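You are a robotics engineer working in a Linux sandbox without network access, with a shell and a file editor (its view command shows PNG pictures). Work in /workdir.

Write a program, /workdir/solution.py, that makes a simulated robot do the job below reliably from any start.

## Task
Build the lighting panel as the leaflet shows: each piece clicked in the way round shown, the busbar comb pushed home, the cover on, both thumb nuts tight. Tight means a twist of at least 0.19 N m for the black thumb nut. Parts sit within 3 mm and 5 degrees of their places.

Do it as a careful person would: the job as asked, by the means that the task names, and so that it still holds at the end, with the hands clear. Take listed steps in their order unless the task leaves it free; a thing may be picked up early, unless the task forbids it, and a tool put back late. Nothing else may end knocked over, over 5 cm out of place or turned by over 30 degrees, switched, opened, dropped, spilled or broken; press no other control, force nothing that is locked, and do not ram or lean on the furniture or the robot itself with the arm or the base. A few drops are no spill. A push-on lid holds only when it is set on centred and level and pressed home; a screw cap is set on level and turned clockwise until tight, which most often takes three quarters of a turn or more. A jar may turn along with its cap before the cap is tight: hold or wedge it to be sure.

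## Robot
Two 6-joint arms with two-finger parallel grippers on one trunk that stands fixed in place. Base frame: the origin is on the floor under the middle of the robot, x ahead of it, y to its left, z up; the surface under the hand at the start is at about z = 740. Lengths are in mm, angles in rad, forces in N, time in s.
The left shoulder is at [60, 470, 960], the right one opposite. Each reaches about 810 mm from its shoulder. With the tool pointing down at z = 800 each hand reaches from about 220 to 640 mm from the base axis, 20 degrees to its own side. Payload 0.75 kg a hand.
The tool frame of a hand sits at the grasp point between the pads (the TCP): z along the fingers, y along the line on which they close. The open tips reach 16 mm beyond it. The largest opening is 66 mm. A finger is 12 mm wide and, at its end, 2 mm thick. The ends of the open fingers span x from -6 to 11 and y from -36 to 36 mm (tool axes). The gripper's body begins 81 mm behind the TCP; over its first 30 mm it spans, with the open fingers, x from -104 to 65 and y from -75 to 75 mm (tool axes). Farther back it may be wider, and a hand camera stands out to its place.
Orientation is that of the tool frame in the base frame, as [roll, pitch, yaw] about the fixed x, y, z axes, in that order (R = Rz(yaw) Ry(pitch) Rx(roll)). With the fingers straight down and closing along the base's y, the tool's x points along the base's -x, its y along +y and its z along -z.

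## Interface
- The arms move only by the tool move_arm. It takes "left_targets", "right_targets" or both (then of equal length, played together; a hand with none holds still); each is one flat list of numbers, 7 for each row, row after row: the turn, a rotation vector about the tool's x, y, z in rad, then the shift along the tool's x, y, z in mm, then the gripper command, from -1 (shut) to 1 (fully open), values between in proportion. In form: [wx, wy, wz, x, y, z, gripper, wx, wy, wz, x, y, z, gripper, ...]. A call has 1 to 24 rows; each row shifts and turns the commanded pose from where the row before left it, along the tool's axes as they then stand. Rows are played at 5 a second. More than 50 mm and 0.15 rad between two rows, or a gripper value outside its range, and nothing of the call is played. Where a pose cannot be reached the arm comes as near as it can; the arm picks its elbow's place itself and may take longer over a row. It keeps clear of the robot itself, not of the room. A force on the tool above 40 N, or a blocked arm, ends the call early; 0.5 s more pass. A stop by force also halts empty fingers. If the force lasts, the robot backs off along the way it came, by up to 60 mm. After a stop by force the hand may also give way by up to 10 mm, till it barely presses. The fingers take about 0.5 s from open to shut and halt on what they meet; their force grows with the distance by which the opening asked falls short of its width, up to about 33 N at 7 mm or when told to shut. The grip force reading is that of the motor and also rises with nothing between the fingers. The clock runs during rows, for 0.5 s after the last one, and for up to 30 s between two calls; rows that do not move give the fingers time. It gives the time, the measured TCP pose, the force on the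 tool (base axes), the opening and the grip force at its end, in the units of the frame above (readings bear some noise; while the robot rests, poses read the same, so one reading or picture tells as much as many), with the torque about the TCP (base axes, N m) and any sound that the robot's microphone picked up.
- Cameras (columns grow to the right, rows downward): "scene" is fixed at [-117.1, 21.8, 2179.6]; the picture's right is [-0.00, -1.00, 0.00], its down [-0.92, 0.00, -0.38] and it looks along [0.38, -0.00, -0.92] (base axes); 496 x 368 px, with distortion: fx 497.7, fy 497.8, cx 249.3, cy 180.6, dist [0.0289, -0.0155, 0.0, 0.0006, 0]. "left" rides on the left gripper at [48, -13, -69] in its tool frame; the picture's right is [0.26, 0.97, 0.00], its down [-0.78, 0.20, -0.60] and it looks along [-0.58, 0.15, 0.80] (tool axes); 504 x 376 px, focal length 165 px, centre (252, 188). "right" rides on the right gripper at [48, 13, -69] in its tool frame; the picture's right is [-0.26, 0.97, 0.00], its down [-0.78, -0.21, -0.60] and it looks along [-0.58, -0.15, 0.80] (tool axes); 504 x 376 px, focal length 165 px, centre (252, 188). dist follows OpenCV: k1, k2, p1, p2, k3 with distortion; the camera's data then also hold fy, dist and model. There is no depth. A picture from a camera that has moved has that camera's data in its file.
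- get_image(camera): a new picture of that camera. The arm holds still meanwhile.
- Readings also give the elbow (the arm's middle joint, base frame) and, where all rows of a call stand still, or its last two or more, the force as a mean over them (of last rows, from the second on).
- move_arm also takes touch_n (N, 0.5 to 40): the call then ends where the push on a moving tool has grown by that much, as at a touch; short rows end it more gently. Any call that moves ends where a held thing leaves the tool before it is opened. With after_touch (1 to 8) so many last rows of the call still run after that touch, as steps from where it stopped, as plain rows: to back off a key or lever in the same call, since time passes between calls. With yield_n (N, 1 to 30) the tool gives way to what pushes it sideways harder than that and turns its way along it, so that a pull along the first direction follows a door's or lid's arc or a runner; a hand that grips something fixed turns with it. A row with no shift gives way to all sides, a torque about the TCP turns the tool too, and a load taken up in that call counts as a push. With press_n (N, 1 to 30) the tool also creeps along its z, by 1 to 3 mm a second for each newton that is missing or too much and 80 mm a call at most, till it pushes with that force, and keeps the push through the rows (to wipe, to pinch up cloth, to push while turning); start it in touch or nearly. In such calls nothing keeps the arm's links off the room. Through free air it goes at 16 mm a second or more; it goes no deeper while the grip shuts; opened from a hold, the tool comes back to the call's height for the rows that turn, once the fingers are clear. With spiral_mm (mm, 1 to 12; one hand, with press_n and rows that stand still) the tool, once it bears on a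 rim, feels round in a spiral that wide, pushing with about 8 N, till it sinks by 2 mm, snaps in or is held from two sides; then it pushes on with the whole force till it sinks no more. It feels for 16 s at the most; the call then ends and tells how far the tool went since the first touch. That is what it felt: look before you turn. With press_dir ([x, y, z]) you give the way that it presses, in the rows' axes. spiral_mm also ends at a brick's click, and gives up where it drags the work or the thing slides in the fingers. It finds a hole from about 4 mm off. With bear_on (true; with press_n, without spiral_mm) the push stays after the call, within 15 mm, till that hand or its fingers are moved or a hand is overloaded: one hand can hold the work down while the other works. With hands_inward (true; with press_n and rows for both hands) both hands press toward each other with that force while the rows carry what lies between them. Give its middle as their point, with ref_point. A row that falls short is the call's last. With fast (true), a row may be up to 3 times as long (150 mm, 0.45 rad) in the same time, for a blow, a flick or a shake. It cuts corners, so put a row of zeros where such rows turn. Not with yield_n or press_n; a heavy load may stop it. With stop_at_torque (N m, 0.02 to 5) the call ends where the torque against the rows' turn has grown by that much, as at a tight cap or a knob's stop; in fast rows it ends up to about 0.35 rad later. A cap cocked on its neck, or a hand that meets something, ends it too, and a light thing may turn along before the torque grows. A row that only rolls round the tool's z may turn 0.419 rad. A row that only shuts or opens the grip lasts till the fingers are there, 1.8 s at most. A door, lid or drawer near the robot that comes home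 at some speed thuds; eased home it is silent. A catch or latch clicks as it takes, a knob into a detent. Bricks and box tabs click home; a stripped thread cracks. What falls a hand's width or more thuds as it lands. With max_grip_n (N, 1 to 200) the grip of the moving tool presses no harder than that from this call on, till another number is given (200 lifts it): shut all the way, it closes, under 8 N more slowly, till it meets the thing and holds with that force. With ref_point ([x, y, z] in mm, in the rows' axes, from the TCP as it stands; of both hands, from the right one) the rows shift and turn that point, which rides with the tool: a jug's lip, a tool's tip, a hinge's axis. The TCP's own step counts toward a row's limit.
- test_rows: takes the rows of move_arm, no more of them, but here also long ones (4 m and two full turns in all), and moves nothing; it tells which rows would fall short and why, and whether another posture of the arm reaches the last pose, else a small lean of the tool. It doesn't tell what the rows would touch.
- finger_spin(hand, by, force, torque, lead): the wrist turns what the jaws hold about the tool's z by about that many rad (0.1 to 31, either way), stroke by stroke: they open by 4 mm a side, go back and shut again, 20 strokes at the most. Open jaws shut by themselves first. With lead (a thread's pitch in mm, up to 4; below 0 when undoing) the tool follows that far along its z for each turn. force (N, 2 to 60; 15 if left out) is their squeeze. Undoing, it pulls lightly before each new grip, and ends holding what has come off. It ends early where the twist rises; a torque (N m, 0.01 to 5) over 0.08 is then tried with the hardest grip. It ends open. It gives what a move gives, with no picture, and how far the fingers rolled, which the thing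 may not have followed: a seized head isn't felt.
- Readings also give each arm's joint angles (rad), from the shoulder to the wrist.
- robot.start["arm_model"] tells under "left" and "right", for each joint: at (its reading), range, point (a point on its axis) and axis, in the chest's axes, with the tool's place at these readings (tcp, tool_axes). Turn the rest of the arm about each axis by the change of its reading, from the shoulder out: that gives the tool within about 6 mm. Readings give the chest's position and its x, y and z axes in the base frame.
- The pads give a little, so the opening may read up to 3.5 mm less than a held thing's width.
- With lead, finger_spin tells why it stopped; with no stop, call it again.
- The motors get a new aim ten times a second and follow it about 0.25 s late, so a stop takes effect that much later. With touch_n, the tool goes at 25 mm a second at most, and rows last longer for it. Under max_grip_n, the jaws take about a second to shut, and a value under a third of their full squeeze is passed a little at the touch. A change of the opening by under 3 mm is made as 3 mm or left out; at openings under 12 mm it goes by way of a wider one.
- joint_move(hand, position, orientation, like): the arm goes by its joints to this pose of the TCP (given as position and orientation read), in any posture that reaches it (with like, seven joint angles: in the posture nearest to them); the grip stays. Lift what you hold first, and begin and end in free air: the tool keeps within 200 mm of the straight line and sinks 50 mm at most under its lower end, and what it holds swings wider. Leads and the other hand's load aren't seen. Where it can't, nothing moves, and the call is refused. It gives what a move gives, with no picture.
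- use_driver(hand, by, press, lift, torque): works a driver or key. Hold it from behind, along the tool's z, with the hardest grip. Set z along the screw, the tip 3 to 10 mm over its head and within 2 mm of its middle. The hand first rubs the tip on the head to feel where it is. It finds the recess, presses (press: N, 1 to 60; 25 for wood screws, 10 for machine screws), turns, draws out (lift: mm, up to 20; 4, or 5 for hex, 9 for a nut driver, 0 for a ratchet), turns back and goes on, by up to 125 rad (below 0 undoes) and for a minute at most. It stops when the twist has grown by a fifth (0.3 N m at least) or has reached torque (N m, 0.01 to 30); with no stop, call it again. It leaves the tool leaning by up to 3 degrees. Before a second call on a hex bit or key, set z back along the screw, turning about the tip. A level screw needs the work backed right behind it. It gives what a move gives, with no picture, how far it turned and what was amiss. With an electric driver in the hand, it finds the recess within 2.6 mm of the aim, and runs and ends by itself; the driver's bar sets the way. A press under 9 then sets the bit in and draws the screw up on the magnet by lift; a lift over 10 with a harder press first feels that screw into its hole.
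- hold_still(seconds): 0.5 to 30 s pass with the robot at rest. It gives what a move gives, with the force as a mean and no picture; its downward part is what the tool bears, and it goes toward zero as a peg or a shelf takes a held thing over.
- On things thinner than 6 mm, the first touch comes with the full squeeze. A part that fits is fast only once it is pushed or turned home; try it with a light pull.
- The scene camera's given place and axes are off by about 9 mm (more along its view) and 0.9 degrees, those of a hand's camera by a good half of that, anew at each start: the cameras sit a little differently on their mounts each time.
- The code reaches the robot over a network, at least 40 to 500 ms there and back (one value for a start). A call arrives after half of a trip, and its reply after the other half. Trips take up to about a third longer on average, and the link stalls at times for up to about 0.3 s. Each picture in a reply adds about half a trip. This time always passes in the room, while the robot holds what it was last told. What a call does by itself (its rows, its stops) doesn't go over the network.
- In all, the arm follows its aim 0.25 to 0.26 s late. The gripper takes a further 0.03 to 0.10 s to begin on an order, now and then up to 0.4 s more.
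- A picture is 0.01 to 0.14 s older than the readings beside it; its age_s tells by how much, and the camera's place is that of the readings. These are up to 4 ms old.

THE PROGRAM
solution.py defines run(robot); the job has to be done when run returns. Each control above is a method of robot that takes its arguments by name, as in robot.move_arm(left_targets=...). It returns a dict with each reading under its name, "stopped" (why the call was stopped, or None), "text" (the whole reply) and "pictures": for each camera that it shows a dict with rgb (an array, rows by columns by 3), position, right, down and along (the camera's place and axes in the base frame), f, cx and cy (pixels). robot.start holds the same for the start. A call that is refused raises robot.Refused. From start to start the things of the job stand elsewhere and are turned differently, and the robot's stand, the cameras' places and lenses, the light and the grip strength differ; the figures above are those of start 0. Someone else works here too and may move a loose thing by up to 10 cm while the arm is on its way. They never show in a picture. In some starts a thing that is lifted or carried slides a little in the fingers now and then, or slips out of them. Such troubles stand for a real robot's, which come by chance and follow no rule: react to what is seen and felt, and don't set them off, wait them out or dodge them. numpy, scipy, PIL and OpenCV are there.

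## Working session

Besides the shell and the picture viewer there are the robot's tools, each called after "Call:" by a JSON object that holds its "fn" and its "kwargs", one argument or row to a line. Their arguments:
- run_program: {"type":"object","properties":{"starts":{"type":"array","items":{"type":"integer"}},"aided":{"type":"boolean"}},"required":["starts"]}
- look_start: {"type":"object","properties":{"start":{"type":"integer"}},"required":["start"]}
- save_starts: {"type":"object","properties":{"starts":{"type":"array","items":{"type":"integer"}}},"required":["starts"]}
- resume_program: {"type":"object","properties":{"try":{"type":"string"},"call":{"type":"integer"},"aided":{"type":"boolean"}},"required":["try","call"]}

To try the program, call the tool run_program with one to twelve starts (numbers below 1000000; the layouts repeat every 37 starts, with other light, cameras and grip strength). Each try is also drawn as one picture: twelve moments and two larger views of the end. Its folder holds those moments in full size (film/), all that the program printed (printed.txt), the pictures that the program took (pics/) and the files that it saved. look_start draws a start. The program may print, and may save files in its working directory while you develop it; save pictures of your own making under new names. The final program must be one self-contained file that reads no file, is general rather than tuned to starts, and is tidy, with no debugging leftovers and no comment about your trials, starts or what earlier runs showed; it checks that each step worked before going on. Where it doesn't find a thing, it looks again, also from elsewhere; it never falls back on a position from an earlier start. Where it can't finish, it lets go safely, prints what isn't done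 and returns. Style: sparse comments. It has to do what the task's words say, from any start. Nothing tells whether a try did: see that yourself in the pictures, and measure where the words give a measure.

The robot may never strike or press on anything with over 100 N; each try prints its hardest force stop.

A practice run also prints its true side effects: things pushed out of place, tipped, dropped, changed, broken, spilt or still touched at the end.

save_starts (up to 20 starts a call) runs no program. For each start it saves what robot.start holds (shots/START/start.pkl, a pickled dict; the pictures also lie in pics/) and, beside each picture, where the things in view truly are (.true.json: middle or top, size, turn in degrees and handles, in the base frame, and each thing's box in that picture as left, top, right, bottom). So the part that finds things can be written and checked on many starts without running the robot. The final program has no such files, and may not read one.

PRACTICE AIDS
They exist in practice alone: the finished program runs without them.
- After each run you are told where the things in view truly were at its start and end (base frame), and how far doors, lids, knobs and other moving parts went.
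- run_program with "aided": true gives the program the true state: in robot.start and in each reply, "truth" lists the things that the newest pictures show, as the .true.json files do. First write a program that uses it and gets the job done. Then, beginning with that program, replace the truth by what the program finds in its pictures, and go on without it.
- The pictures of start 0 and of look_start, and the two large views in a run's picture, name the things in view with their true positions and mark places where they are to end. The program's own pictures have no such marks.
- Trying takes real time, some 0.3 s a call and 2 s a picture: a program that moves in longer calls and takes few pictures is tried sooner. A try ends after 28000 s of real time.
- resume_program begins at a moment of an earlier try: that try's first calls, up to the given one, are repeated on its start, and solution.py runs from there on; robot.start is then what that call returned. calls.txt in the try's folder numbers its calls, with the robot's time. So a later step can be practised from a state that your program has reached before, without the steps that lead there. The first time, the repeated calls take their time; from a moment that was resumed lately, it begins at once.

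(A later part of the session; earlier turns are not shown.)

```bash
cd /workdir; ls src tools; wc -l src/*.py; cat build.sh; cat solution.py
```

```text
src:
10_geom.py
20_shape.py
30_parts.py
40_view.py
45_hand.py
50_arm.py
60_sight.py
65_find.py
70_bench.py
80_plan.py
90_job.py
92_fit.py

tools:
aims.py
base0.py
base2.py
bases.py
body.py
body2.py
body3.py
calls.py
comb2.py
crop.py
ctl.py
det1.py
det2.py
det3.py
dial.py
driver.py
ed.py
far.py
feat.py
fing0.py
fing1.py
fit2.py
fit3.py
fit4.py
fitbase.py
fitparts.py
gt.py
held1.py
held2.py
held3.py
held4.py
held5.py
held6.py
hue.py
lag.py
lag2.py
lag3.py
lead.py
leaf.py
leaf2.py
leaf3.py
leaf4.py
mklay.py
mklay2.py
mont.py
nut1.py
plan1.py
plan2.py
plan3.py
plan4.py
plan5.py
plan6.py
plan7.py
plot.py
pm.py
pv.py
rel.py
replay.py
resid.py
shots.py
st.py
stiff.py
stiff2.py
stop1.py
sv.py
sv1.py
sv2.py
sv3.py
sv4.py
sv5.py
sv6.py
t1.py
t2.py
tr.py
up.py
verify.py
views.py
vw.py
z1.py
z2.py
z3.py
z4.py
z5.py
z6.py
z7.py
z8.py
    93 src/10_geom.py
   119 src/20_shape.py
   113 src/30_parts.py
   216 src/40_view.py
    96 src/45_hand.py
   284 src/50_arm.py
   103 src/60_sight.py
   262 src/65_find.py
   361 src/70_bench.py
   235 src/80_plan.py
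   223 src/90_job.py
   364 src/92_fit.py
  2469 total
#!/bin/bash
cd /workdir; cat src/*.py > core.py
import os; os.environ['OMP_NUM_THREADS']=os.environ['OPENBLAS_NUM_THREADS']='1'
import sys; sys.path.insert(0,'/workdir')
from core import *
from devlog import *
import resource; cv2.setNumThreads(1)
FROM=(None,0); UNTIL=16; BUDGET=2300; LIMIT[0]=5
def run(robot):
    robot=Logged(robot,BUDGET); Tee(); F=fitter(robot,*FROM); nv=0; t0=time.time()
    try:
        if F.bench.used is None: F.bench.take_stock(); save(F.bench); print(' ',compare(F.bench,truth(robot.start)))
        while F.step<UNTIL:
            print(' == step',F.step,STEPS[F.step][0].name,'call',robot.n,'view',nv,'cpu %.0f'%time.process_time())
            F.advance(); save(F.bench,'_%d'%F.step); nv=dump_views(nv)
        F.bench.park()
    except Exception: print('FAILED',traceback.format_exc()[-300:].replace('\n ','\n.'))
    dump_views(nv); print('step',F.step,'call',robot.n,'cpu %.0f'%time.process_time(),'wall %.0f'%(time.time()-t0),'MB',resource.getrusage(0).ru_maxrss//1000)
```

```bash
cd /workdir; cat src/90_job.py
```

```text
# ---------------------------------------------------------------- handling

IN_HAND = spread((1.5, 0.7, 1.5), (1, 3, 1.5)), spread((5, 1, 5), (2, 10, 4))
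UPRIGHT = spread((1.5, 0.3, 1.0), 0.3), spread((4, 0.3, 3), (0.3, 2, 0.3))
SHOW = []


def say(*words):
    print(*[np.round(w, 1) if isinstance(w, np.ndarray) else round(float(w), 2) if isinstance(w, (float, np.floating)) else w for w in words])


def six(t):
    return np.r_[t[:3], t[3:] / DEG]


class Hands:
    """Picking up, handing over and setting down. A grasp is (tool pose in the part's frame, width, opening)."""

    def __init__(self, bench):
        self.bench = bench

    def close_in(self, arm, thing, grasp, pose):
        """Moves in from behind a grasp and shuts the fingers on the part."""
        G, width, opening = grasp
        M = pose @ G
        arm.grip = opening / 33 - 1
        arm.line(back(M, 17))
        arm.settle(back(M, 15), TIP, 3.0, 2)
        arm.settle(M, TIP, 1.3, 3)
        err = six(gap(M, arm.pose, TIP))
        hold = inv(arm.pose) @ pose
        hold[1, 3] -= apply(hold, G[:3, 3])[1]
        arm.jaws(0, rest=1)
        say('   in', err, 'width', arm.width, width)
        if not -4.5 < arm.width - width < 3:
            arm.jaws(opening, rest=1)
            arm.line(back(M, 45))
            raise Trouble('the fingers missed the %s' % thing.kind.name)
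        arm.load, arm.hold, arm.taken, arm.misfit = thing, hold, hold, False
        arm.span = width - 5, max(width, arm.width) + 3

    def approach(self, arm, thing, M):
        """Goes to a pose behind M and gives the pose that the part is seen in from there."""
        bench, kind, before = self.bench, thing.kind, thing.pose
        bench.park(bench.other(arm))
        arm.grip = 1.0
        M = back(M, 45)
        bench.travel(arm, arm.raised(arm.solve(M), max(0.0, TABLE + 75 - M[2, 3])))
        view = bench.picture(arm)
        bench.observe(view)
        if thing not in bench.loose or thing.kind is not kind or norm(gap(before, thing.pose)[3:]) > 0.3:
            raise Changed('the %s is not as it was' % kind.name)
        fit = Fit(view, thing.shape, thing.pose, thing.doubt, bench.scenery(thing))
        weight = weigh([view], thing.shape, fit.pose, bench.scenery(thing))
        say('   look', fit.share, np.array(weight), six(gap(before, fit.pose)), thing.margin)
        SHOW.append((view, [(thing.shape, fit.pose)]))
        if not plausible(kind, fit.share, weight, 0.65):
            bench.forget(thing, thing.doubt is not ON_BENCH)
            raise Changed('the %s is not where it was' % kind.name)
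        return fit.pose

    def drag(self, thing, arm, M, shift):
        local = inv(thing.pose) @ M
        M = self.approach(arm, thing, M) @ local
        arm.grip = -1.0
        arm.line(shifted(back(M, 8), Z * 5))
        arm.settle(shifted(M, Z * 4), TIP, 2.0, 3)
        arm.bear(shifted(M, -Z), TIP, [-Z * 2, -Z * 4])
        say('   drag', shift, six(gap(M, arm.pose, TIP)), arm.force)
        start = arm.pose
        arm.line(shifted(start, shift), 0.3, force=3 * unit(shift) - 7 * Z)
        say('   dragged', six(gap(M, arm.pose, TIP)), arm.force)
        thing.pose = shifted(thing.pose, gap(start, arm.pose, TIP)[:3] * [1, 1, 0])
        arm.relax()
        arm.line(shifted(back(arm.pose, 30), Z * 25))
        arm.jaws(66, rest=1)
        self.bench.observe(self.bench.picture(arm))

    def grasp(self, arm, thing, grasp, pose):
        thing.pose = pose
        pose = self.approach(arm, thing, pose @ grasp[0])
        try:
            self.close_in(arm, thing, grasp, pose)
        except Trouble:
            self.bench.forget(thing, True)
            raise

    def take(self, arm, thing, grasp, pose):
        self.grasp(arm, thing, grasp, pose)
        arm.line(shifted(arm.pose, Z * 28))
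        self.inspect(arm)

    def inspect(self, arm):
        """Measures how the part sits in the fingers, where it may have slid or swung, and gives the view."""
        bench, thing, tool = self.bench, arm.load, arm.pose
        view, kind, others = bench.picture(arm), thing.kind, bench.scenery(thing)
        A = carry(tool[:3, 3], thing.middle) @ np.kron(np.eye(2), tool[:3, :3])

        def fitted(hold, cov):
            return Fit(view, thing.shape, tool @ hold, A @ cov @ A.T, others)

        def evidence(fit):
            return fit.share * fit.support * weigh([view], thing.shape, fit.pose, others).agreement

        fits = list(map(fitted, (arm.taken, arm.hold), UPRIGHT if kind is NUT else IN_HAND))
        fit = max(fits, key=lambda f: f.share + 0.04 * (f is fits[0]))
        if fit.share < 0.55:
            moves = [np.r_[-slide * tool[2, :3] * [1, 0, 1], Y * swing] for slide in (0, 10, 20) for swing in np.arange(-1.6, 1.7, 0.4)]
            other = max((fitted(twisted(arm.hold, move, TIP - 7 * Z), IN_HAND[1]) for move in moves), key=evidence)
            say('   wide', evidence(fit), evidence(other))
            fit = other if evidence(other) > 1.6 * max(map(evidence, fits)) else fit
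        change = gap(thing.pose, fit.pose, thing.shape.centre)
        thing.pose = fit.pose
        thing.vote(view, others, True)
        bench.sort_out(FAMILY[kind])
        say('   held', *[f.share for f in fits], fit.share, six(change), arm.width, thing.margin)
        SHOW.append((view, [(thing.shape, fit.pose)]))
        arm.hold, mistaken = inv(tool) @ thing.pose, thing.kind is not kind or not np.allclose(thing.pose, fit.pose)
        if mistaken or fit is not fits[0]:
            arm.taken = arm.hold
        if mistaken or norm(change[:3]) > 9 or norm(change[3:]) > 7 * DEG:
            raise Changed('the %s is not held as was thought' % kind.name)
        return view

    def carry(self, arm, pose):
        M = pose @ inv(arm.hold)
        if arm.room(M) < -2:
            raise Trouble('the %s cannot be carried there' % arm.load.kind.name)
        self.bench.travel(arm, arm.solve(M))
        return self.inspect(arm)

    def release(self, arm, extra=14):
        arm.load = None
        with contextlib.suppress(Trouble):
            arm.relax()
        arm.jaws(arm.width + extra, rest=1)
        arm.line(back(arm.pose, 42))

    def shed(self, arm):
        """Lowers whatever is in the fingers onto a free spot and lets go."""
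        bench, thing = self.bench, arm.load
        arm.span = -1, 70
        low = min(apply(thing.pose, thing.kind.skin)[:, 2].min(), (apply(arm.pose, hand_points(arm.width))[:, 2] - BERTH).min())
        places = [np.r_[thing.middle[:2], TABLE]] + [p for p, _ in bench.free_places(thing)]
        M = np.array([shifted(arm.pose, np.r_[(p - thing.middle)[:2], p[2] + 4 - low]) for p in places])
        merit = [min(bench.within(p), 70) / 20 - norm(p - thing.middle) / 200 for p in places]
        goal = M[(np.minimum(arm.room(M), 4) + 3 * np.minimum(bench.room(arm, M), 4) + merit).argmax()]
        with contextlib.suppress(Trouble):
            bench.park(bench.other(arm))
            bench.travel(arm, arm.raised(arm.solve(goal), 35))
            for height in range(26, -15, -8):
                arm.nudge(apply(goal, TIP) + Z * height, TIP)
                if apply(arm.pose, TIP)[2] > apply(goal, TIP)[2] + height + 4:
                    break
        bench.forget(thing, True)
        self.release(arm, 25)

    def lay(self, arm, thing, grasp, pose):
        bench = self.bench
        bench.park(bench.other(arm))
        bench.observe(self.carry(arm, shifted(pose, Z * 25)))
        M, middle = pose @ inv(arm.hold), apply(arm.hold, thing.shape.centre)
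        if bench.room(arm, M[None], load=False)[0] < -2.5 or clearance(apply(pose, thing.kind.skin)[None], 0.0, bench.scenery(thing), 0)[0] < -0.5:
            raise Changed('no room to set the %s down' % thing.kind.name)
        arm.line(shifted(M, Z * 5))
        for depth in (1, 3, 5):
            goal = apply(shifted(M, -Z * depth), middle)
            arm.nudge(np.r_[apply(arm.pose, middle)[:2], goal[2]], middle)
            if apply(arm.pose, middle)[2] > goal[2] + 1.5:
                break
        say('   down', depth, six(gap(M, arm.pose, middle)), arm.force)
        self.release(arm)
        thing.pose = settled(thing.kind, thing.pose)

    def receive(self, arm, thing, grasp, pose):
        bench, giver = self.bench, self.bench.other(arm)
        bench.park(arm)
        self.carry(giver, pose)
        arm.grip = grasp[2] / 33 - 1
        bench.travel(arm, arm.solve(back(thing.pose @ grasp[0], 45)))
        self.close_in(arm, thing, grasp, thing.pose)
        self.release(giver)
        bench.park(giver)
        self.inspect(arm)

    def press(self, spot, way, attitudes, width, forces, travel=0.0):
        """Pushes with the fingertips from a spot of the panel on, ever harder, until something snaps."""
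        bench, base = self.bench, self.bench.survey.base
        M = base @ np.array([frame(R, spot - R @ TIP) for R in attitudes])
        way, options = base[:3, :3] @ way, []
        for arm in bench.arms.values():
            cost = effort(arm, M, 0.8)
            for k in np.flatnonzero(np.isfinite(cost) & can_press(arm, M)):
                room = bench.room(arm, np.array([shifted(M[k], -4 * way), back(shifted(M[k], -4 * way), 25)]), width).min()
                options += [(cost[k] + 2 * np.exp(-room / 2), arm, M[k])] * int(room > -1)
        if not options:
            raise Trouble('found no way to press')
        _, arm, M = min(options, key=lambda option: option[0])
        bench.park(bench.other(arm))
        arm.grip = width / 33 - 1
        bench.travel(arm, arm.solve(back(shifted(M, -5 * way), 30)))
        view = bench.picture(arm)
        fit = Fit(view, bench.panel, base, bench.survey.doubt(view), bench.scenery()[1:])
        SHOW.append((view, [(bench.panel, fit.pose)]))
        M = fit.pose @ inv(base) @ M
        arm.line(shifted(M, -5 * way))
        arm.settle(shifted(M, -4 * way), TIP, 1.2, 4)
        say('   press', arm.hand, fit.share, six(fit.twist), six(gap(M, arm.pose, TIP)))
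        if travel:
            M = shifted(M, way * travel)
            arm.line(M, 0.25)
            arm.settle(M, TIP, 2.0, 2)
        bench.heard = ''
        for force in forces:
            if 'snap' not in bench.heard:
                arm.bear(M, TIP, [unit(way - 0.3 * Z) * force * k for k in (0.6, 1)])
                say('   pushed', force, gap(M, arm.pose, TIP)[:3] @ base[:3, :3], arm.force @ base[:3, :3])
        arm.relax()
        arm.line(shifted(arm.pose, -5 * way))
        arm.line(back(arm.pose, 35))
        return arm
```

```bash
cd /workdir; cat src/92_fit.py
```

```text
# ---------------------------------------------------------------- fitting

FIRM = (8, 15, 20, 24, 28, 32)
SPOTS = np.mgrid[-3:3.1:0.5, -3:3.1:0.5].reshape(2, -1).T


class Seating:
    """Brings a held part into its seat. Offsets and misses are in the base's axes."""

    def __init__(self, hands, arm, seat, lean=np.zeros(3)):
        self.hands, self.bench, self.arm, self.seat, self.lean = hands, hands.bench, arm, seat, lean
        self.local, self.axes = inv(self.bench.survey.base) @ seat, self.bench.survey.base[:3, :3]

    @property
    def foot(self):
        return self.arm.hold[:3, 3]

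    @property
    def miss(self):
        t = gap(self.seat, self.arm.pose @ self.arm.hold)
        return np.r_[t[:3] @ self.axes, t[3:] @ self.axes / DEG]

    def tool(self, offset):
        return shifted(self.seat, self.axes @ offset) @ inv(self.arm.hold)

    def sight(self, view=None):
        """Measures the part and the seat in one picture."""
        bench = self.bench
        view = view or self.hands.inspect(self.arm)
        fit = Fit(view, bench.panel, bench.survey.base, bench.survey.doubt(view), bench.scenery()[1:])
        SHOW[-1][1].append((bench.panel, fit.pose))
        self.seat = fit.pose @ self.local
        say('   panel', fit.share, six(fit.twist), 'miss', self.miss)

    def arrive(self, way):
        """Follows the offsets of a way in, looking at each."""
        self.bench.park(self.bench.other(self.arm))
        self.sight(self.hands.carry(self.arm, shifted(self.seat, self.axes @ way[0])))
        for offset in way[1:]:
            self.hover(offset)
            self.sight()
        self.bench.heard = ''

    def hover(self, offset, within=(1.2, 1.2, 2.0)):
        M = self.tool(offset)
        if np.abs(self.miss[3:]).max() > 0.6 or norm(self.miss[:3] - offset) > 14:
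            self.arm.line(M)
        self.arm.settle(M, self.foot, np.abs(self.axes @ within), 4)
        say('   hover', np.array(offset), self.miss)

    def bear(self, force, offset, aside=0.8):
        push = self.axes @ (self.lean * aside - Z * force)
        self.arm.bear(self.tool(offset), self.foot, [push / 2, push])
        say('   bear', force, np.array(offset), self.miss, self.arm.force)

    def sink(self, spot):
        """Lowers the part until it rests on something."""
        for _ in range(6):
            goal = self.miss[2] - 5
            self.bear(1.5, (*spot, goal))
            if self.miss[2] > goal + 2:
                break

    def pecks(self, rim, window, tries=7):
        """Sets the part down at one spot after another; yields whether it has passed the height of the rim."""
        belief, trim = np.exp(-0.5 * (SPOTS ** 2).sum(1) / 1.1 ** 2), np.zeros(2)

        def passes(spots):
            return np.exp(-0.5 * (((spots[..., None, :] - SPOTS) / window) ** 4).sum(-1))

        for k in range(tries):
            spot = SPOTS[(passes(SPOTS) @ belief).argmax()]
            self.hover((*spot, rim + 3), (0.9, 0.8, 2.0))
            self.arm.nudge(self.seat[:3, 3] + self.axes @ (*spot, rim - 2), self.foot)
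            say('   nudged', self.miss)
            self.sink(spot + trim)
            yield self.miss[2] < rim - 2.6
            belief *= 1 - 0.9 * passes(self.miss[:2])
            trim = np.clip(trim + 0.5 * (spot - self.miss[:2]), -1.5, 1.5)
            self.arm.relax()
            if k % 2:
                self.hover((*spot, rim + 4))
                self.sight()

    def click(self):
        """Presses ever harder, and a little towards the neighbour, until the part snaps in."""
        for force in (2, *FIRM):
            if 'snap' not in self.bench.heard and (force > 2 or self.miss[0] * self.lean[0] < -0.7):
                self.bear(force, np.clip(self.miss[:3], (-1, -0.5, -20), (0, 0.5, 20)), 3 + 0.05 * force)
        return 'snap' in self.bench.heard

    def give_up(self, offset):
        self.arm.misfit = True
        self.arm.line(self.tool((*self.miss[:2], offset[2])))
        raise Trouble('the %s did not go in' % self.arm.load.kind.name)


def way_in(kind):
    if kind in (NEUTRAL, EARTH):
        return [(0, 0, 20), (0, 0, 9)]
    if kind is STOP:
        return [(4, 0, 75), (2.5, 0, 55), (1.5, 0, 10)]
    return [(7 if kind is BLANK else 12, 0, 20), (2.5, 0, 10)]


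COMB_SHELF = np.array([0, -61, 14])
BUILT = functools.reduce(lambda shape, step: shape.plus(step[0].shape, step[1]), STEPS[2:-2], BASE)
SWEEP = 27 * DEG
LIMIT = [6]


class Fitter:
    """Does the job, step by step."""

    def __init__(self, robot):
        self.bench = Bench(robot)
        self.hands = Hands(self.bench)
        self.grasps = functools.cache(lambda kind: Grasps(kind, self.bench.arms.values()))

    @property
    def step(self):
        return len(self.bench.fitted)

    def plan(self, kind, at, failures):
        """The plan for a part of this kind; a nut that the panel would screen off is fetched before it is built up."""
        bench, base = self.bench, self.bench.survey.base
        for arm in bench.arms.values():
            if arm.load and (arm.load.kind is not kind or arm.misfit):
                self.put_down(arm)
        bench.recall(kind)
        things = [t for t in bench.loose if t.kind is kind]
        if not things:
            raise Trouble('the %s was not found' % kind.name)
        held = [t for t in things if any(arm.load is t for arm in bench.arms.values())]
        behind = [t for t in bench.loose if t.kind is NUT and norm((apply(inv(base), t.middle) - (0, 200, 0)) / (260, 150, 100)) < 1]
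        for nut in behind if kind is not NUT and not held and len(failures) < 3 else ():
            plan = Plan(bench, nut, self.grasps(NUT), base @ frame(p=STEPS[-1][1]), failures)
            plan.things.append((BUILT, base))
            if plan.moves and plan.taking(nut.pose)[0].min() > plan.first.min() + 1:
                return plan
        seat = base @ frame(p=COMB_SHELF if kind is COMB else at)
        return min((Plan(bench, thing, self.grasps(kind), seat, failures) for thing in held or things), key=lambda p: p.cost)

    def mount(self, thing):
        bench = self.bench
        bench.loose.remove(thing)
        if thing.kind is COVER:
            bench.lid = frame(p=STEPS[self.step][1])
        else:
            bench.panel = bench.panel.plus(thing.shape, STEPS[self.step][1])
        bench.fitted.append(thing.kind)

    def clip(self, arm, thing, grasp, seat):
        kind, way, on_rail = thing.kind, way_in(thing.kind), thing.kind not in (NEUTRAL, EARTH)
        seating = Seating(self.hands, arm, seat, -X * on_rail)
        seating.arrive(way)
        for k, sunk in enumerate(seating.pecks(4.8, (3.0, 1.0) if on_rail else (0.9, 0.9))):
            if (sunk or k > 2) and seating.click() or (sunk and not on_rail):
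                break
        else:
            seating.give_up(way[0])
        self.hands.release(arm, 9)
        for _ in range(2):
            if self.bench.heard.rfind('snap') <= self.bench.heard.rfind('pop'):
                top = kind.shape.bounds[1, 2]
                self.hands.press(seating.local[:3, 3] + ((0, 10, 68) if top > 60 else (0, 0, top)), -Z, attitudes((0, 12, 24)), 0, FIRM)
        if self.bench.heard.rfind('snap') <= self.bench.heard.rfind('pop'):
            raise Trouble('the %s did not click in' % kind.name)
        self.mount(thing)

    def comb(self, arm, thing, grasp, seat):
        seating = Seating(self.hands, arm, seat)
        seating.arrive([(0, 0, 45), (0, 0, 10)])
        if not any(seating.pecks(5.0, (0.9, 3.0))):
            seating.give_up((0, 0, 45))
        self.hands.release(arm, 6)
        leans = [rot(X * a * DEG) @ rot(Z * s * np.pi / 2) @ DOWN for a in (25, 35, 45, 55) for s in BOTH]
        home = np.array(STEPS[self.step][1])
        miss = COMB_SHELF - home
        for forces in ((8, 14, 20), (14, 20, 26), (20, 26, 32)):
            miss = self.placed(self.hands.press(home + (0, miss[1] - 17, 6), Y, leans, 46, forces, 3 - miss[1]), thing)
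            if norm(miss[:3]) < 2.5 and norm(miss[3:]) < 4:
                return self.mount(thing)
            if norm(miss[[0, 2]]) > 3 or norm(miss[3:]) > 8:
                break
        raise Trouble('the comb did not go home')

    def placed(self, arm, thing):
        """How far the part of this step is seen to be from its place, in mm and degrees."""
        bench, place = self.bench, frame(p=STEPS[self.step][1])
        view, others = bench.picture(arm), bench.scenery(thing)[1:]
        base = Fit(view, bench.panel, bench.survey.base, bench.survey.doubt(view), [*others, (thing.shape, bench.survey.base @ place)]).pose
        others.append((bench.panel, base))
        last = inv(bench.survey.base) @ thing.pose
        fits = [Fit(view, thing.shape, base @ pose, spread(2.5, 1.5), others)
                for pose in (place, last, shifted(place, (last - place)[:3, 3] / 2))]
        fit = max(fits, key=lambda f: f.share + 0.03 * (f is fits[0]))
        miss = gap(place, inv(base) @ fit.pose) / np.repeat([1, DEG], 3)
        SHOW.append((view, [(thing.shape, fit.pose), (bench.panel, base)]))
        say('   placed', *[f.share for f in fits], np.array(weigh([view], thing.shape, fit.pose, others)), miss)
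        if fit.share < 0.3:
            bench.forget(thing, True)
            raise Trouble('the %s is not in its place' % thing.kind.name)
        thing.pose = bench.survey.base @ inv(base) @ fit.pose
        return miss

    def cover(self, arm, thing, grasp, seat):
        seating = Seating(self.hands, arm, seat)
        seating.arrive([(0, 0, 50), (0, 0, 36)])
        if not any(seating.miss[2] < 2.5 for _ in seating.pecks(22.0, (0.8, 0.8), 10)):
            seating.give_up((0, 0, 50))
        self.hands.release(arm, 9)
        miss = self.placed(arm, thing)
        if norm(miss[:3]) > 3 or norm(miss[3:]) > 2:
            raise Trouble('the cover is not seated')
        self.mount(thing)

    def nut(self, arm, thing, grasp, seat):
        if arm.load:
            seating = Seating(self.hands, arm, seat)
            seating.arrive([(0, 0, 36), (0, 0, 26)])
            self.thread(arm, seating)
        else:
            self.hands.grasp(arm, thing, grasp, frame(seat[:3, :3], thing.pose[:3, 3]))
        self.tighten(arm, seat[2, 3])
        miss = self.placed(arm, thing)
        if norm(miss[:2]) > 3 or miss[2] > 3.5:
            raise Trouble('the nut has not run down its stud')
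        self.mount(thing)

    def thread(self, arm, seating):
        """Sets the nut down and wriggles it until it drops over the stud."""
        for _ in seating.pecks(14.5, (0.8, 0.8), 24):
            for by in (0.4, -0.8, 0.4) * int(seating.miss[2] > 12):
                arm.roll(by)
                say('   wriggle', seating.miss)
            if seating.miss[2] < 12 and norm(seating.miss[:2]) < 3.5:
                seating.sink(seating.miss[:2])
                if seating.miss[2] < 8.5:
                    return
        seating.give_up((0, 0, 36))

    def tighten(self, arm, level):
        """Turns the nut in strokes short enough to pass the modules, until two of them have met a firm twist."""
        head = apply(arm.hold, Z * 11)
        start = shifted(arm.pose @ frame(rot(Z * -SWEEP), head * [1, 1, 0]), Z * (level + 1 - arm.load.pose[2, 3]))
        first, twists, firm = (arm.solve(start) - arm.offset)[5], [0.06] * 5, 0
        arm.load = None
        arm.relax()
        for stroke in range(80):
            arm.jaws(34, rest=1)
            arm.roll(first - arm.read[5], 0.35)
            if stroke % 8 == 0:
                arm.bear(start, TIP, [np.zeros(3)])
            arm.settle(start, TIP, 2.5, 2)
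            arm.jaws(0, rest=0)
            if not 20 < arm.width < 28:
                break
            while (left := first + 2 * SWEEP - arm.read[5]) > 0.06 and arm.width > 20:
                beyond = np.array(twists) - np.median(twists)
                twists.append(arm.roll(min(left, 0.07 if beyond[-1] > 0.1 else 0.32)))
                if twists[-1] - np.median(twists) > (0.26 if (beyond > 0.1).sum() < 25 else 0.22):
                    firm += 1
                    break
            say('   stroke', stroke, np.array(twists[-3:]) * 100, arm.width, gap(start, arm.pose)[:3])
            if firm > 1:
                break
        self.hands.release(arm, 34 - arm.width)
        if firm < 2:
            raise Trouble('the nut did not get tight')

    def recover(self):
        """Brings the arms into a known state after a trouble."""
        for arm in self.bench.arms.values():
            if arm.emptied:
                arm.span = -1, 70
                arm.jaws(0, rest=1)
                if arm.width > 3:
                    self.hands.shed(arm)
                else:
                    self.bench.forget(arm.load, True)
                    arm.load = None
            if arm.adrift and arm.away:
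                arm.push(Z * 30)
                arm.anchor()

    def advance(self):
        """Does the next step."""
        step, failures, drags = self.step, [], 0
        kind, at = STEPS[step]
        fit = {COMB: self.comb, COVER: self.cover, NUT: self.nut}.get(kind, self.clip)
        acts = {'take': self.hands.take, 'set': self.hands.lay, 'pass': self.hands.receive, 'fit': fit}
        for _ in range(40):
            move = None
            try:
                self.recover()
                plan = self.plan(kind, at, failures)
                topples = plan.thing.pose[2, 2] > 0.9 and plan.thing.kind in (NUT, BLANK, STOP, *FAMILY[BLUE_BREAKER])
                awkward = not plan.moves or plan.first.min() > 3.5 and not topples
                if plan.holder is None and awkward and drags < 5 and (drag := plan.dragging()):
                    drags += 1
                    say('  drag', plan.first.min(), 'call', self.bench.robot.n)
                    self.hands.drag(plan.thing, *drag)
                    continue
                if not plan.moves:
                    if plan.holder is not None:
                        self.put_down(plan.arms[plan.holder])
                    else:
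                        self.bench.forget(plan.thing, True)
                    raise Trouble('found no way to bring the %s' % kind.name)
                on_stud = kind is NUT and plan.holder is None and norm((apply(inv(self.bench.survey.base), plan.thing.pose[:3, 3]) - at) / (4, 4, 9)) < 1
                what, arm, k, pose = plan.moves[-on_stud]
                grasp, move = (plan.grasps.pose[k], plan.grasps.width[k], plan.grasps.opening[k]), (what, arm, plan.grasps.pose[k])
                say(' ', ' '.join(w + a.hand[0].upper() for w, a, _, _ in plan.moves), k, 'cost', plan.cost, 'call', self.bench.robot.n,
                    'tilt', np.arccos(min(1, -(pose @ grasp[0])[2, 2])) / DEG, 'room', float(arm.room(pose @ grasp[0])))
                acts[what](arm, plan.thing, grasp, pose)
            except Trouble as trouble:
                print('%d: %s.' % (self.bench.robot.n, trouble))
                failures += [move] * (not isinstance(trouble, Changed))
                if len(failures) >= LIMIT[0] or failures.count(None) > 2:
                    break
            if self.step > step:
                return
        raise Trouble('the %s could not be fitted' % kind.name)

    def put_down(self, arm):
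        """Leaves what the arm holds on the bench."""
        for rank in (0, 0, 12, 30):
            plan = Plan(self.bench, arm.load, self.grasps(arm.load.kind), self.bench.survey.base)
            plan.stage()
            costs = plan.staged[:, plan.holder, -1] + plan.staged.min((1, 2))
            if np.isfinite(costs).sum() > rank:
                with contextlib.suppress(Trouble):
                    self.hands.lay(arm, arm.load, None, plan.spots[np.argsort(costs)[rank]])
                self.recover()
            if not arm.load:
                return
        self.hands.shed(arm)

    def leave(self):
        """Lets go of everything and takes the hands away."""
        for arm in sorted(self.bench.arms.values(), key=lambda a: not a.load):
            for _ in range(3):
                try:
                    self.recover()
                    if arm.load:
                        self.put_down(arm)
                    self.bench.park(arm)
                    break
                except (Trouble, self.bench.robot.Refused) as trouble:
                    print('The %s hand was not cleared: %s.' % (arm.hand, trouble))


def run(robot):
    fitter = Fitter(robot)
    try:
        fitter.bench.take_stock()
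        while fitter.step < len(STEPS):
            fitter.advance()
        print('The panel is built.')
    except (Trouble, robot.Refused) as trouble:
        print('Gave up: %s. Not fitted: %s.' % (trouble, ', '.join(kind.name for kind, _ in STEPS[fitter.step:])))
    finally:
        fitter.leave()
```

```bash
cd /workdir; cat src/50_arm.py
```

```text
# ---------------------------------------------------------------- arms

UPPER, FORE, WRIST, CRANK = 300.0, 300.0, 199.8, 59.55
LOW = np.array([-2.6, -1.6, 0.24, -2.9, 0.13, -2.9])
HIGH = np.array([2.6, 1.215, 2.9, 2.9, 2.13, 2.9])
STIFFNESS = np.array([73, 260, 225, 54, 65, 22]) * 1000


def about_y(a):
    c, s, o = np.cos(a), np.sin(a), np.zeros_like(a)
    return np.stack([c, o, s, o, o + 1, o, -s, o, c], -1).reshape(*np.shape(a), 3, 3)


def about_z(a):
    c, s, o = np.cos(a), np.sin(a), np.zeros_like(a)
    return np.stack([c, -s, o, s, c, o, o, o, o + 1], -1).reshape(*np.shape(a), 3, 3)


def forward(shoulder, q):
    """Tool poses for rows of joint angles."""
    q = np.moveaxis(np.asarray(q, float), -1, 0)
    upper = about_z(q[0]) @ about_y(q[1])
    fore = upper @ about_y(q[2])
    M = np.zeros((*q.shape[1:], 4, 4))
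    M[..., :3, :3] = fore @ about_z(q[3]) @ about_y(q[4]) @ about_z(q[5])
    M[..., :3, 3] = shoulder + upper @ [CRANK, 0, UPPER] + fore[..., 2] * FORE + M[..., :3, 2] * WRIST
    M[..., 3, 3] = 1
    return M


def inverse(shoulder, M):
    """Joint angles for tool poses, elbow up, and the distance from the shoulder to the wrist."""
    w = M[..., :3, 3] - WRIST * M[..., :3, 2] - shoulder
    span, upper, bend = np.linalg.norm(w, axis=-1), np.hypot(CRANK, UPPER), np.arctan2(CRANK, UPPER)
    waist = np.arctan2(w[..., 1], w[..., 0])
    elbow = np.arccos(np.clip((span ** 2 - upper ** 2 - FORE ** 2) / (2 * upper * FORE), -1, 1))
    lean = np.arctan2(np.hypot(w[..., 0], w[..., 1]), w[..., 2]) - np.arctan2(FORE * np.sin(elbow), upper + FORE * np.cos(elbow))
    R = np.swapaxes(about_z(waist) @ about_y(lean + elbow), -1, -2) @ M[..., :3, :3]
    return np.stack([waist, lean - bend, elbow + bend, np.arctan2(R[..., 1, 2], R[..., 0, 2]),
                     np.arccos(np.clip(R[..., 2, 2], -1, 1)), np.arctan2(R[..., 2, 1], -R[..., 2, 0])], -1), span


def between(A, B, step=8.0, turn=0.05):
    """Poses along the straight way from A to B, without A."""
    t = gap(A, B)
    n = int(max(norm(t[:3]) / step, norm(t[3:]) / turn)) + 1
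    return np.array([twisted(A, t * k / n, A[:3, 3]) for k in range(1, n + 1)])


def off_stand(M):
    """Room between the hand and the plate that the arms stand on."""
    balls = np.array([(0, -35, 0, 15), (0, 35, 0, 15), (0, -55, -70, 27), (0, 55, -70, 27), (42, 0, -85, 33),
                      (-80, 0, -117, 34), (0, 0, -190, 42)])
    return ((spanned(M, balls[:, :3])[..., ::2] - [165, 847]).max(-1) - balls[:, 3]).min(-1)


class Trouble(Exception):
    """A step did not work out."""


class Changed(Trouble):
    """Things are not as the plan took them to be."""


class Arm:
    """One arm. Poses and angles are true ones, that is readings plus offset; read and aim are in the motors' terms."""

    def __init__(self, robot, hand, listen):
        self.robot, self.hand, self.listen = robot, hand, listen
        self.side = 1 if hand == 'left' else -1
        self.shoulder = np.array([60.0, 470.0 * self.side, 960.0])
        self.offset, self.root = np.zeros(6), self.shoulder
        self.note(robot.start)
        self.aim, self.grip, self.adrift = self.commanded(self.read), 1.0, True
        self.learnt, self.known = np.zeros((2, 6)), np.zeros((2, 6), bool)
        self.load = self.hold = self.taken = self.span = self.misfit = None
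        self.home = np.array([-1.6 * self.side, -0.4, 1.8, 0, 1.7, 0])

    def note(self, reply):
        h = self.hand
        if h + '_position' in reply:
            self.told = frame(Rotation.from_euler('xyz', reply[h + '_orientation']).as_matrix(), reply[h + '_position'])
            self.read = inverse(self.shoulder, self.told)[0]
            self.width = reply.get(h + '_width', getattr(self, 'width', 66.0))
            self.force = np.array(reply.get(h + '_ft_force', np.zeros(3)))

    @property
    def q(self):
        return self.read + self.offset

    @property
    def pose(self):
        return self.place(self.q)

    @property
    def away(self):
        return np.abs(self.q - self.home).max() > 0.05

    @property
    def emptied(self):
        return self.load is not None and not self.span[0] < self.width < self.span[1]

    def place(self, q):
        return forward(self.root, q)

    def solve(self, M):
        return inverse(self.root, M)[0]

    def hide(self, view):
        """Marks the pixels that this arm covers."""
        q, tool = self.q, self.pose
        elbow = self.root + about_z(q[0]) @ about_y(q[1]) @ [CRANK, 0, UPPER]
        joints = [self.root - Z * 130, self.root, elbow, *apply(tool, [Z * -WRIST, Z * -100, Z * 15])]
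        radii = np.array([100, 65, 65, 55, 110, 50])
        s = np.arange(0, 5.01, 0.125)
        balls = np.array([np.interp(s, range(6), c) for c in np.transpose(joints)]).T - view.pose[:3, 3]
        rays = view.rays(np.mgrid[3:view.size[1]:6, 3:view.size[0]:6].reshape(2, -1)[::-1].T)
        along = np.maximum(rays @ balls.T, 0) / np.linalg.norm(rays, axis=1)[:, None]
        covered = ((balls ** 2).sum(1) - along ** 2 < np.interp(s, range(6), radii) ** 2).any(1)
        view.hidden |= cv2.resize(np.uint8(covered).reshape(len(range(3, view.size[1], 6)), -1), view.hidden.shape[::-1])

    def room(self, M):
        """How far the poses lie within the arm's reach and joint ranges, roughly in mm."""
        q, span = inverse(self.root, M)
        q = q - self.offset
        ranges = (np.minimum(q - LOW, HIGH - q) * [100, 300, 300, 100, 100, 100]).min(-1)
        return np.min([ranges, 601 - span, span - 200, off_stand(M)], axis=0)

    def raised(self, q, rise):
        """These joint angles with the wrist lifted, drawn in where the reach ends."""
        if not rise:
            return q
        M = shifted(self.place(q), Z * rise)
        wrist = M[:3, 3] - WRIST * M[:3, 2] - self.root
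        level = min(norm(wrist[:2]), np.sqrt(max(598 ** 2 - wrist[2] ** 2, 0)))
        M[:2, 3] += unit(wrist[:2]) * level - wrist[:2]
        lifted = self.solve(M)
        return np.clip(lifted if np.abs(lifted - q).max() < 1 else np.r_[lifted[:3], q[3:]], LOW + self.offset, HIGH + self.offset)

    def commanded(self, angles):
        return forward(self.shoulder, angles)

    def lead(self, angles, way):
        """By how much the aim must lead joints that travel this way (-1 to 1), for their friction and sag."""
        fore = about_y(angles[1] + angles[2])
        axes = np.array([fore[:, 2], (fore @ about_z(angles[3]))[:, 1]])
        tool = fore @ about_z(angles[3]) @ about_y(angles[4])[:, 2]
        reach = np.sin(angles[1] + 0.2) + fore[0, 2] + 0.5 * tool[0]
        sag = np.r_[0, 0.1 + 0.66 * reach, 0.52, axes @ np.cross(Z, tool) * [0.4, 0.25] - [0, 0.08], 0]
        band = np.array([0.2, 0.2 + 0.28 * reach, 0.34, 0.1, 0.1, 0.24])
        return (band * way - sag) * DEG + self.learnt[0] * (1 - way) / 2 + self.learnt[1] * (1 + way) / 2

    def learn(self, travel):
        """Notes the lag of joints that have just travelled, or that lag more than was thought possible."""
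        lag = inverse(self.shoulder, self.aim)[0] - self.read
        for k, way in enumerate(BOTH):
            news = np.clip(lag - self.lead(self.read, way * np.ones(6)), -0.012, 0.012)
            shown = (travel * way > 0) | (news * way > 0)
            self.learnt[k] += news * shown * np.where(self.known[k], 0.6, 1)
            self.learnt[1 - k] += news * shown * ~self.known.any(0)
            self.known[k] |= shown

    def rows(self, aims):
        rows, A = [], self.aim
        for goal in aims:
            for B in between(A, goal, 48, 0.145):
                step = np.r_[rotvec(A[:3, :3].T @ B[:3, :3]), (B - A)[:3, 3] @ A[:3, :3]]
                rows.append(([*np.where(np.abs(step) < 1e-9, 0, step), self.grip], B))
                A = B
        return rows

    def play(self, aims, rest=3, **options):
        """Plays commanded poses and lets the joints come to rest."""
        rows = self.rows([*aims, *[aims[-1]] * rest])
        for k in range(0, len(rows), 24):
            some, before = rows[k:k + 24], self.aim
            reply = self.robot.move_arm(**{self.hand + '_targets': [float(v) for row, _ in some for v in row]}, **options)
            self.listen(reply)
            self.aim = some[-1][1]
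            why = reply['stopped'] or ('out of reach' if 'out of reach' in reply['text'] else None)
            if why:
                way = np.concatenate([between(A, B, 0.5) for A, B in itertools.pairwise([before] + [B for _, B in some])])
                on_line = way[np.linalg.norm(way[:, :3, 3] - self.told[:3, 3], axis=1).argmin()]
                self.aim, self.adrift = on_line if 'line' in why else self.told, True
                if 'left the tool' in why:
                    self.span = 0, 0
                if not self.emptied:
                    raise Trouble('the %s arm was stopped: %s' % (self.hand, why))
            if self.emptied:
                raise Changed('the %s slipped' % self.load.kind.name)

    def follow(self, path, pace=1.0, force=np.zeros(3), **options):
        """Travels through these joint angles, easing in and out; the fingertips may push with a force meanwhile."""
        self.learnt[:], self.known[:] = 0, False
        path = np.vstack([self.q, path]) - self.offset
        path = np.vstack([np.linspace(a, b, 2 + int(np.abs(b - a).max() / 0.02))[:-1] for a, b in itertools.pairwise(path)] + [path[-1]])
        poses = self.commanded(path)
        cost = np.maximum(np.linalg.norm(np.diff(poses[:, :3, 3], axis=0), axis=1) / 36,
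                          np.linalg.norm(np.diff(poses[:, :3, :3], axis=0), axis=(1, 2)) / 0.17)
        along = np.r_[0, np.cumsum(cost + 1e-9)] / pace
        marks = [along[-1]]
        while True:
            step = min(1.0, 0.15 + 0.8 * (along[-1] - marks[-1]), 0.3 + 0.5 * marks[-1])
            if marks[-1] - step < 0.05:
                break
            marks.append(marks[-1] - step)
        stops = np.array([np.interp(marks[::-1], along, joint) for joint in path.T]).T
        way, last, aims = np.zeros(6), self.read, []
        for angles in stops:
            moved = np.abs(angles - last) > 0.1 * DEG
            way, last = np.where(moved, np.sign(angles - last), way), np.where(moved, angles, last)
            aims.append(angles + self.lead(angles, way) + self.winding(angles + self.offset, TIP, force))
        self.play(self.commanded(aims), **options)
        self.learn(way * (np.abs(path[-1] - path[max(0, len(path) - 8)]) > DEG))

    def nudge(self, goal, point, **options):
        """One plain shift that takes a point of the tool to the goal, allowing for the play of the joints."""
        before, aim = self.read, self.aim
        low, high = self.lead(before, -np.ones(6)), self.lead(before, np.ones(6))
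        for _ in range(90):
            angles = inverse(self.shoulder, aim)[0]
            miss = goal - apply(self.place(np.clip(before, angles - high, angles - low) + self.offset), point)
            if norm(miss) < 0.15:
                break
            aim = shifted(aim, unit(miss) * max(0.2, 0.5 * norm(miss)))
        self.play(between(self.aim, aim, 12), **options)
        self.learn((self.read - before) * (np.abs(self.read - before) > 0.12 * DEG))

    def settle(self, M, point=(0, 0, 0), within=(1.0, 1.0, 1.0), tries=5, **options):
        """Steps until a point that rides with the tool is in place."""
        goal = apply(M, point)
        for _ in range(tries):
            if norm((goal - apply(self.pose, point)) / within) < 1:
                break
            self.nudge(goal, point, **options)

    def winding(self, q, point, force):
        J = (self.place(q + np.eye(6) * 1e-5) - self.place(q)) @ np.r_[point, 1] * 1e5
        return np.asarray(force) @ J[:, :3].T / STIFFNESS

    def bear(self, M, point, forces, **options):
        """Winds the soft joints up so that a point of the tool, held at M, pushes with these forces in turn."""
        q, windings = self.solve(M) - self.offset, self.winding(self.solve(M), point, forces)
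        self.learnt[:], self.known[:] = 0, False
        self.play(self.commanded([q + self.lead(q, np.clip(w / (0.1 * DEG), -1, 1)) + w for w in windings]), **options)

    def relax(self):
        """Unwinds the joints where they stand."""
        self.bear(self.pose, TIP, [np.zeros(3)], rest=1)

    def line(self, M, pace=0.5, **options):
        self.follow(self.solve(between(self.pose, M)), pace, **options)

    def push(self, shift, step=10, **options):
        """Shifts the commanded pose as it stands."""
        self.play(between(self.aim, shifted(self.aim, shift), step), **options)

    def jaws(self, width, **options):
        self.grip = float(np.clip(width / 33 - 1, -1, 1))
        self.play([self.aim], **options)

    def roll(self, by, step=0.2):
        """Rolls about the tool's z and gives the torque against it at the end."""
        n = int(abs(by) / step) + 1
        rows = [0, 0, float(by) / n, 0, 0, 0, self.grip] * n + [0, 0, 0, 0, 0, 0, self.grip] * 2
        reply = self.robot.move_arm(**{self.hand + '_targets': rows})
        self.listen(reply)
        self.aim = self.aim @ frame(rot(Z * by))
        if reply['stopped']:
            self.aim, self.adrift = self.told, True
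            raise Trouble('the %s arm was stopped: %s' % (self.hand, reply['stopped']))
        return -self.told[:3, 2] @ reply[self.hand + '_torque']

    def anchor(self):
        """Makes the commanded pose a known one again; for free air only."""
        if self.adrift:
            q = self.read
            M = self.commanded(q + self.lead(q, np.zeros(6)))
            like = np.array([q[0], q[1], 0, q[2], q[3], q[4], q[5]]) * [-self.side, 1, 1, 1, -self.side, 1, -self.side]
            self.listen(self.robot.joint_move(hand=self.hand, position=M[:3, 3].tolist(), like=like.tolist(),
                                              orientation=Rotation.from_matrix(M[:3, :3]).as_euler('xyz').tolist()))
            self.aim, self.adrift = M, False
```

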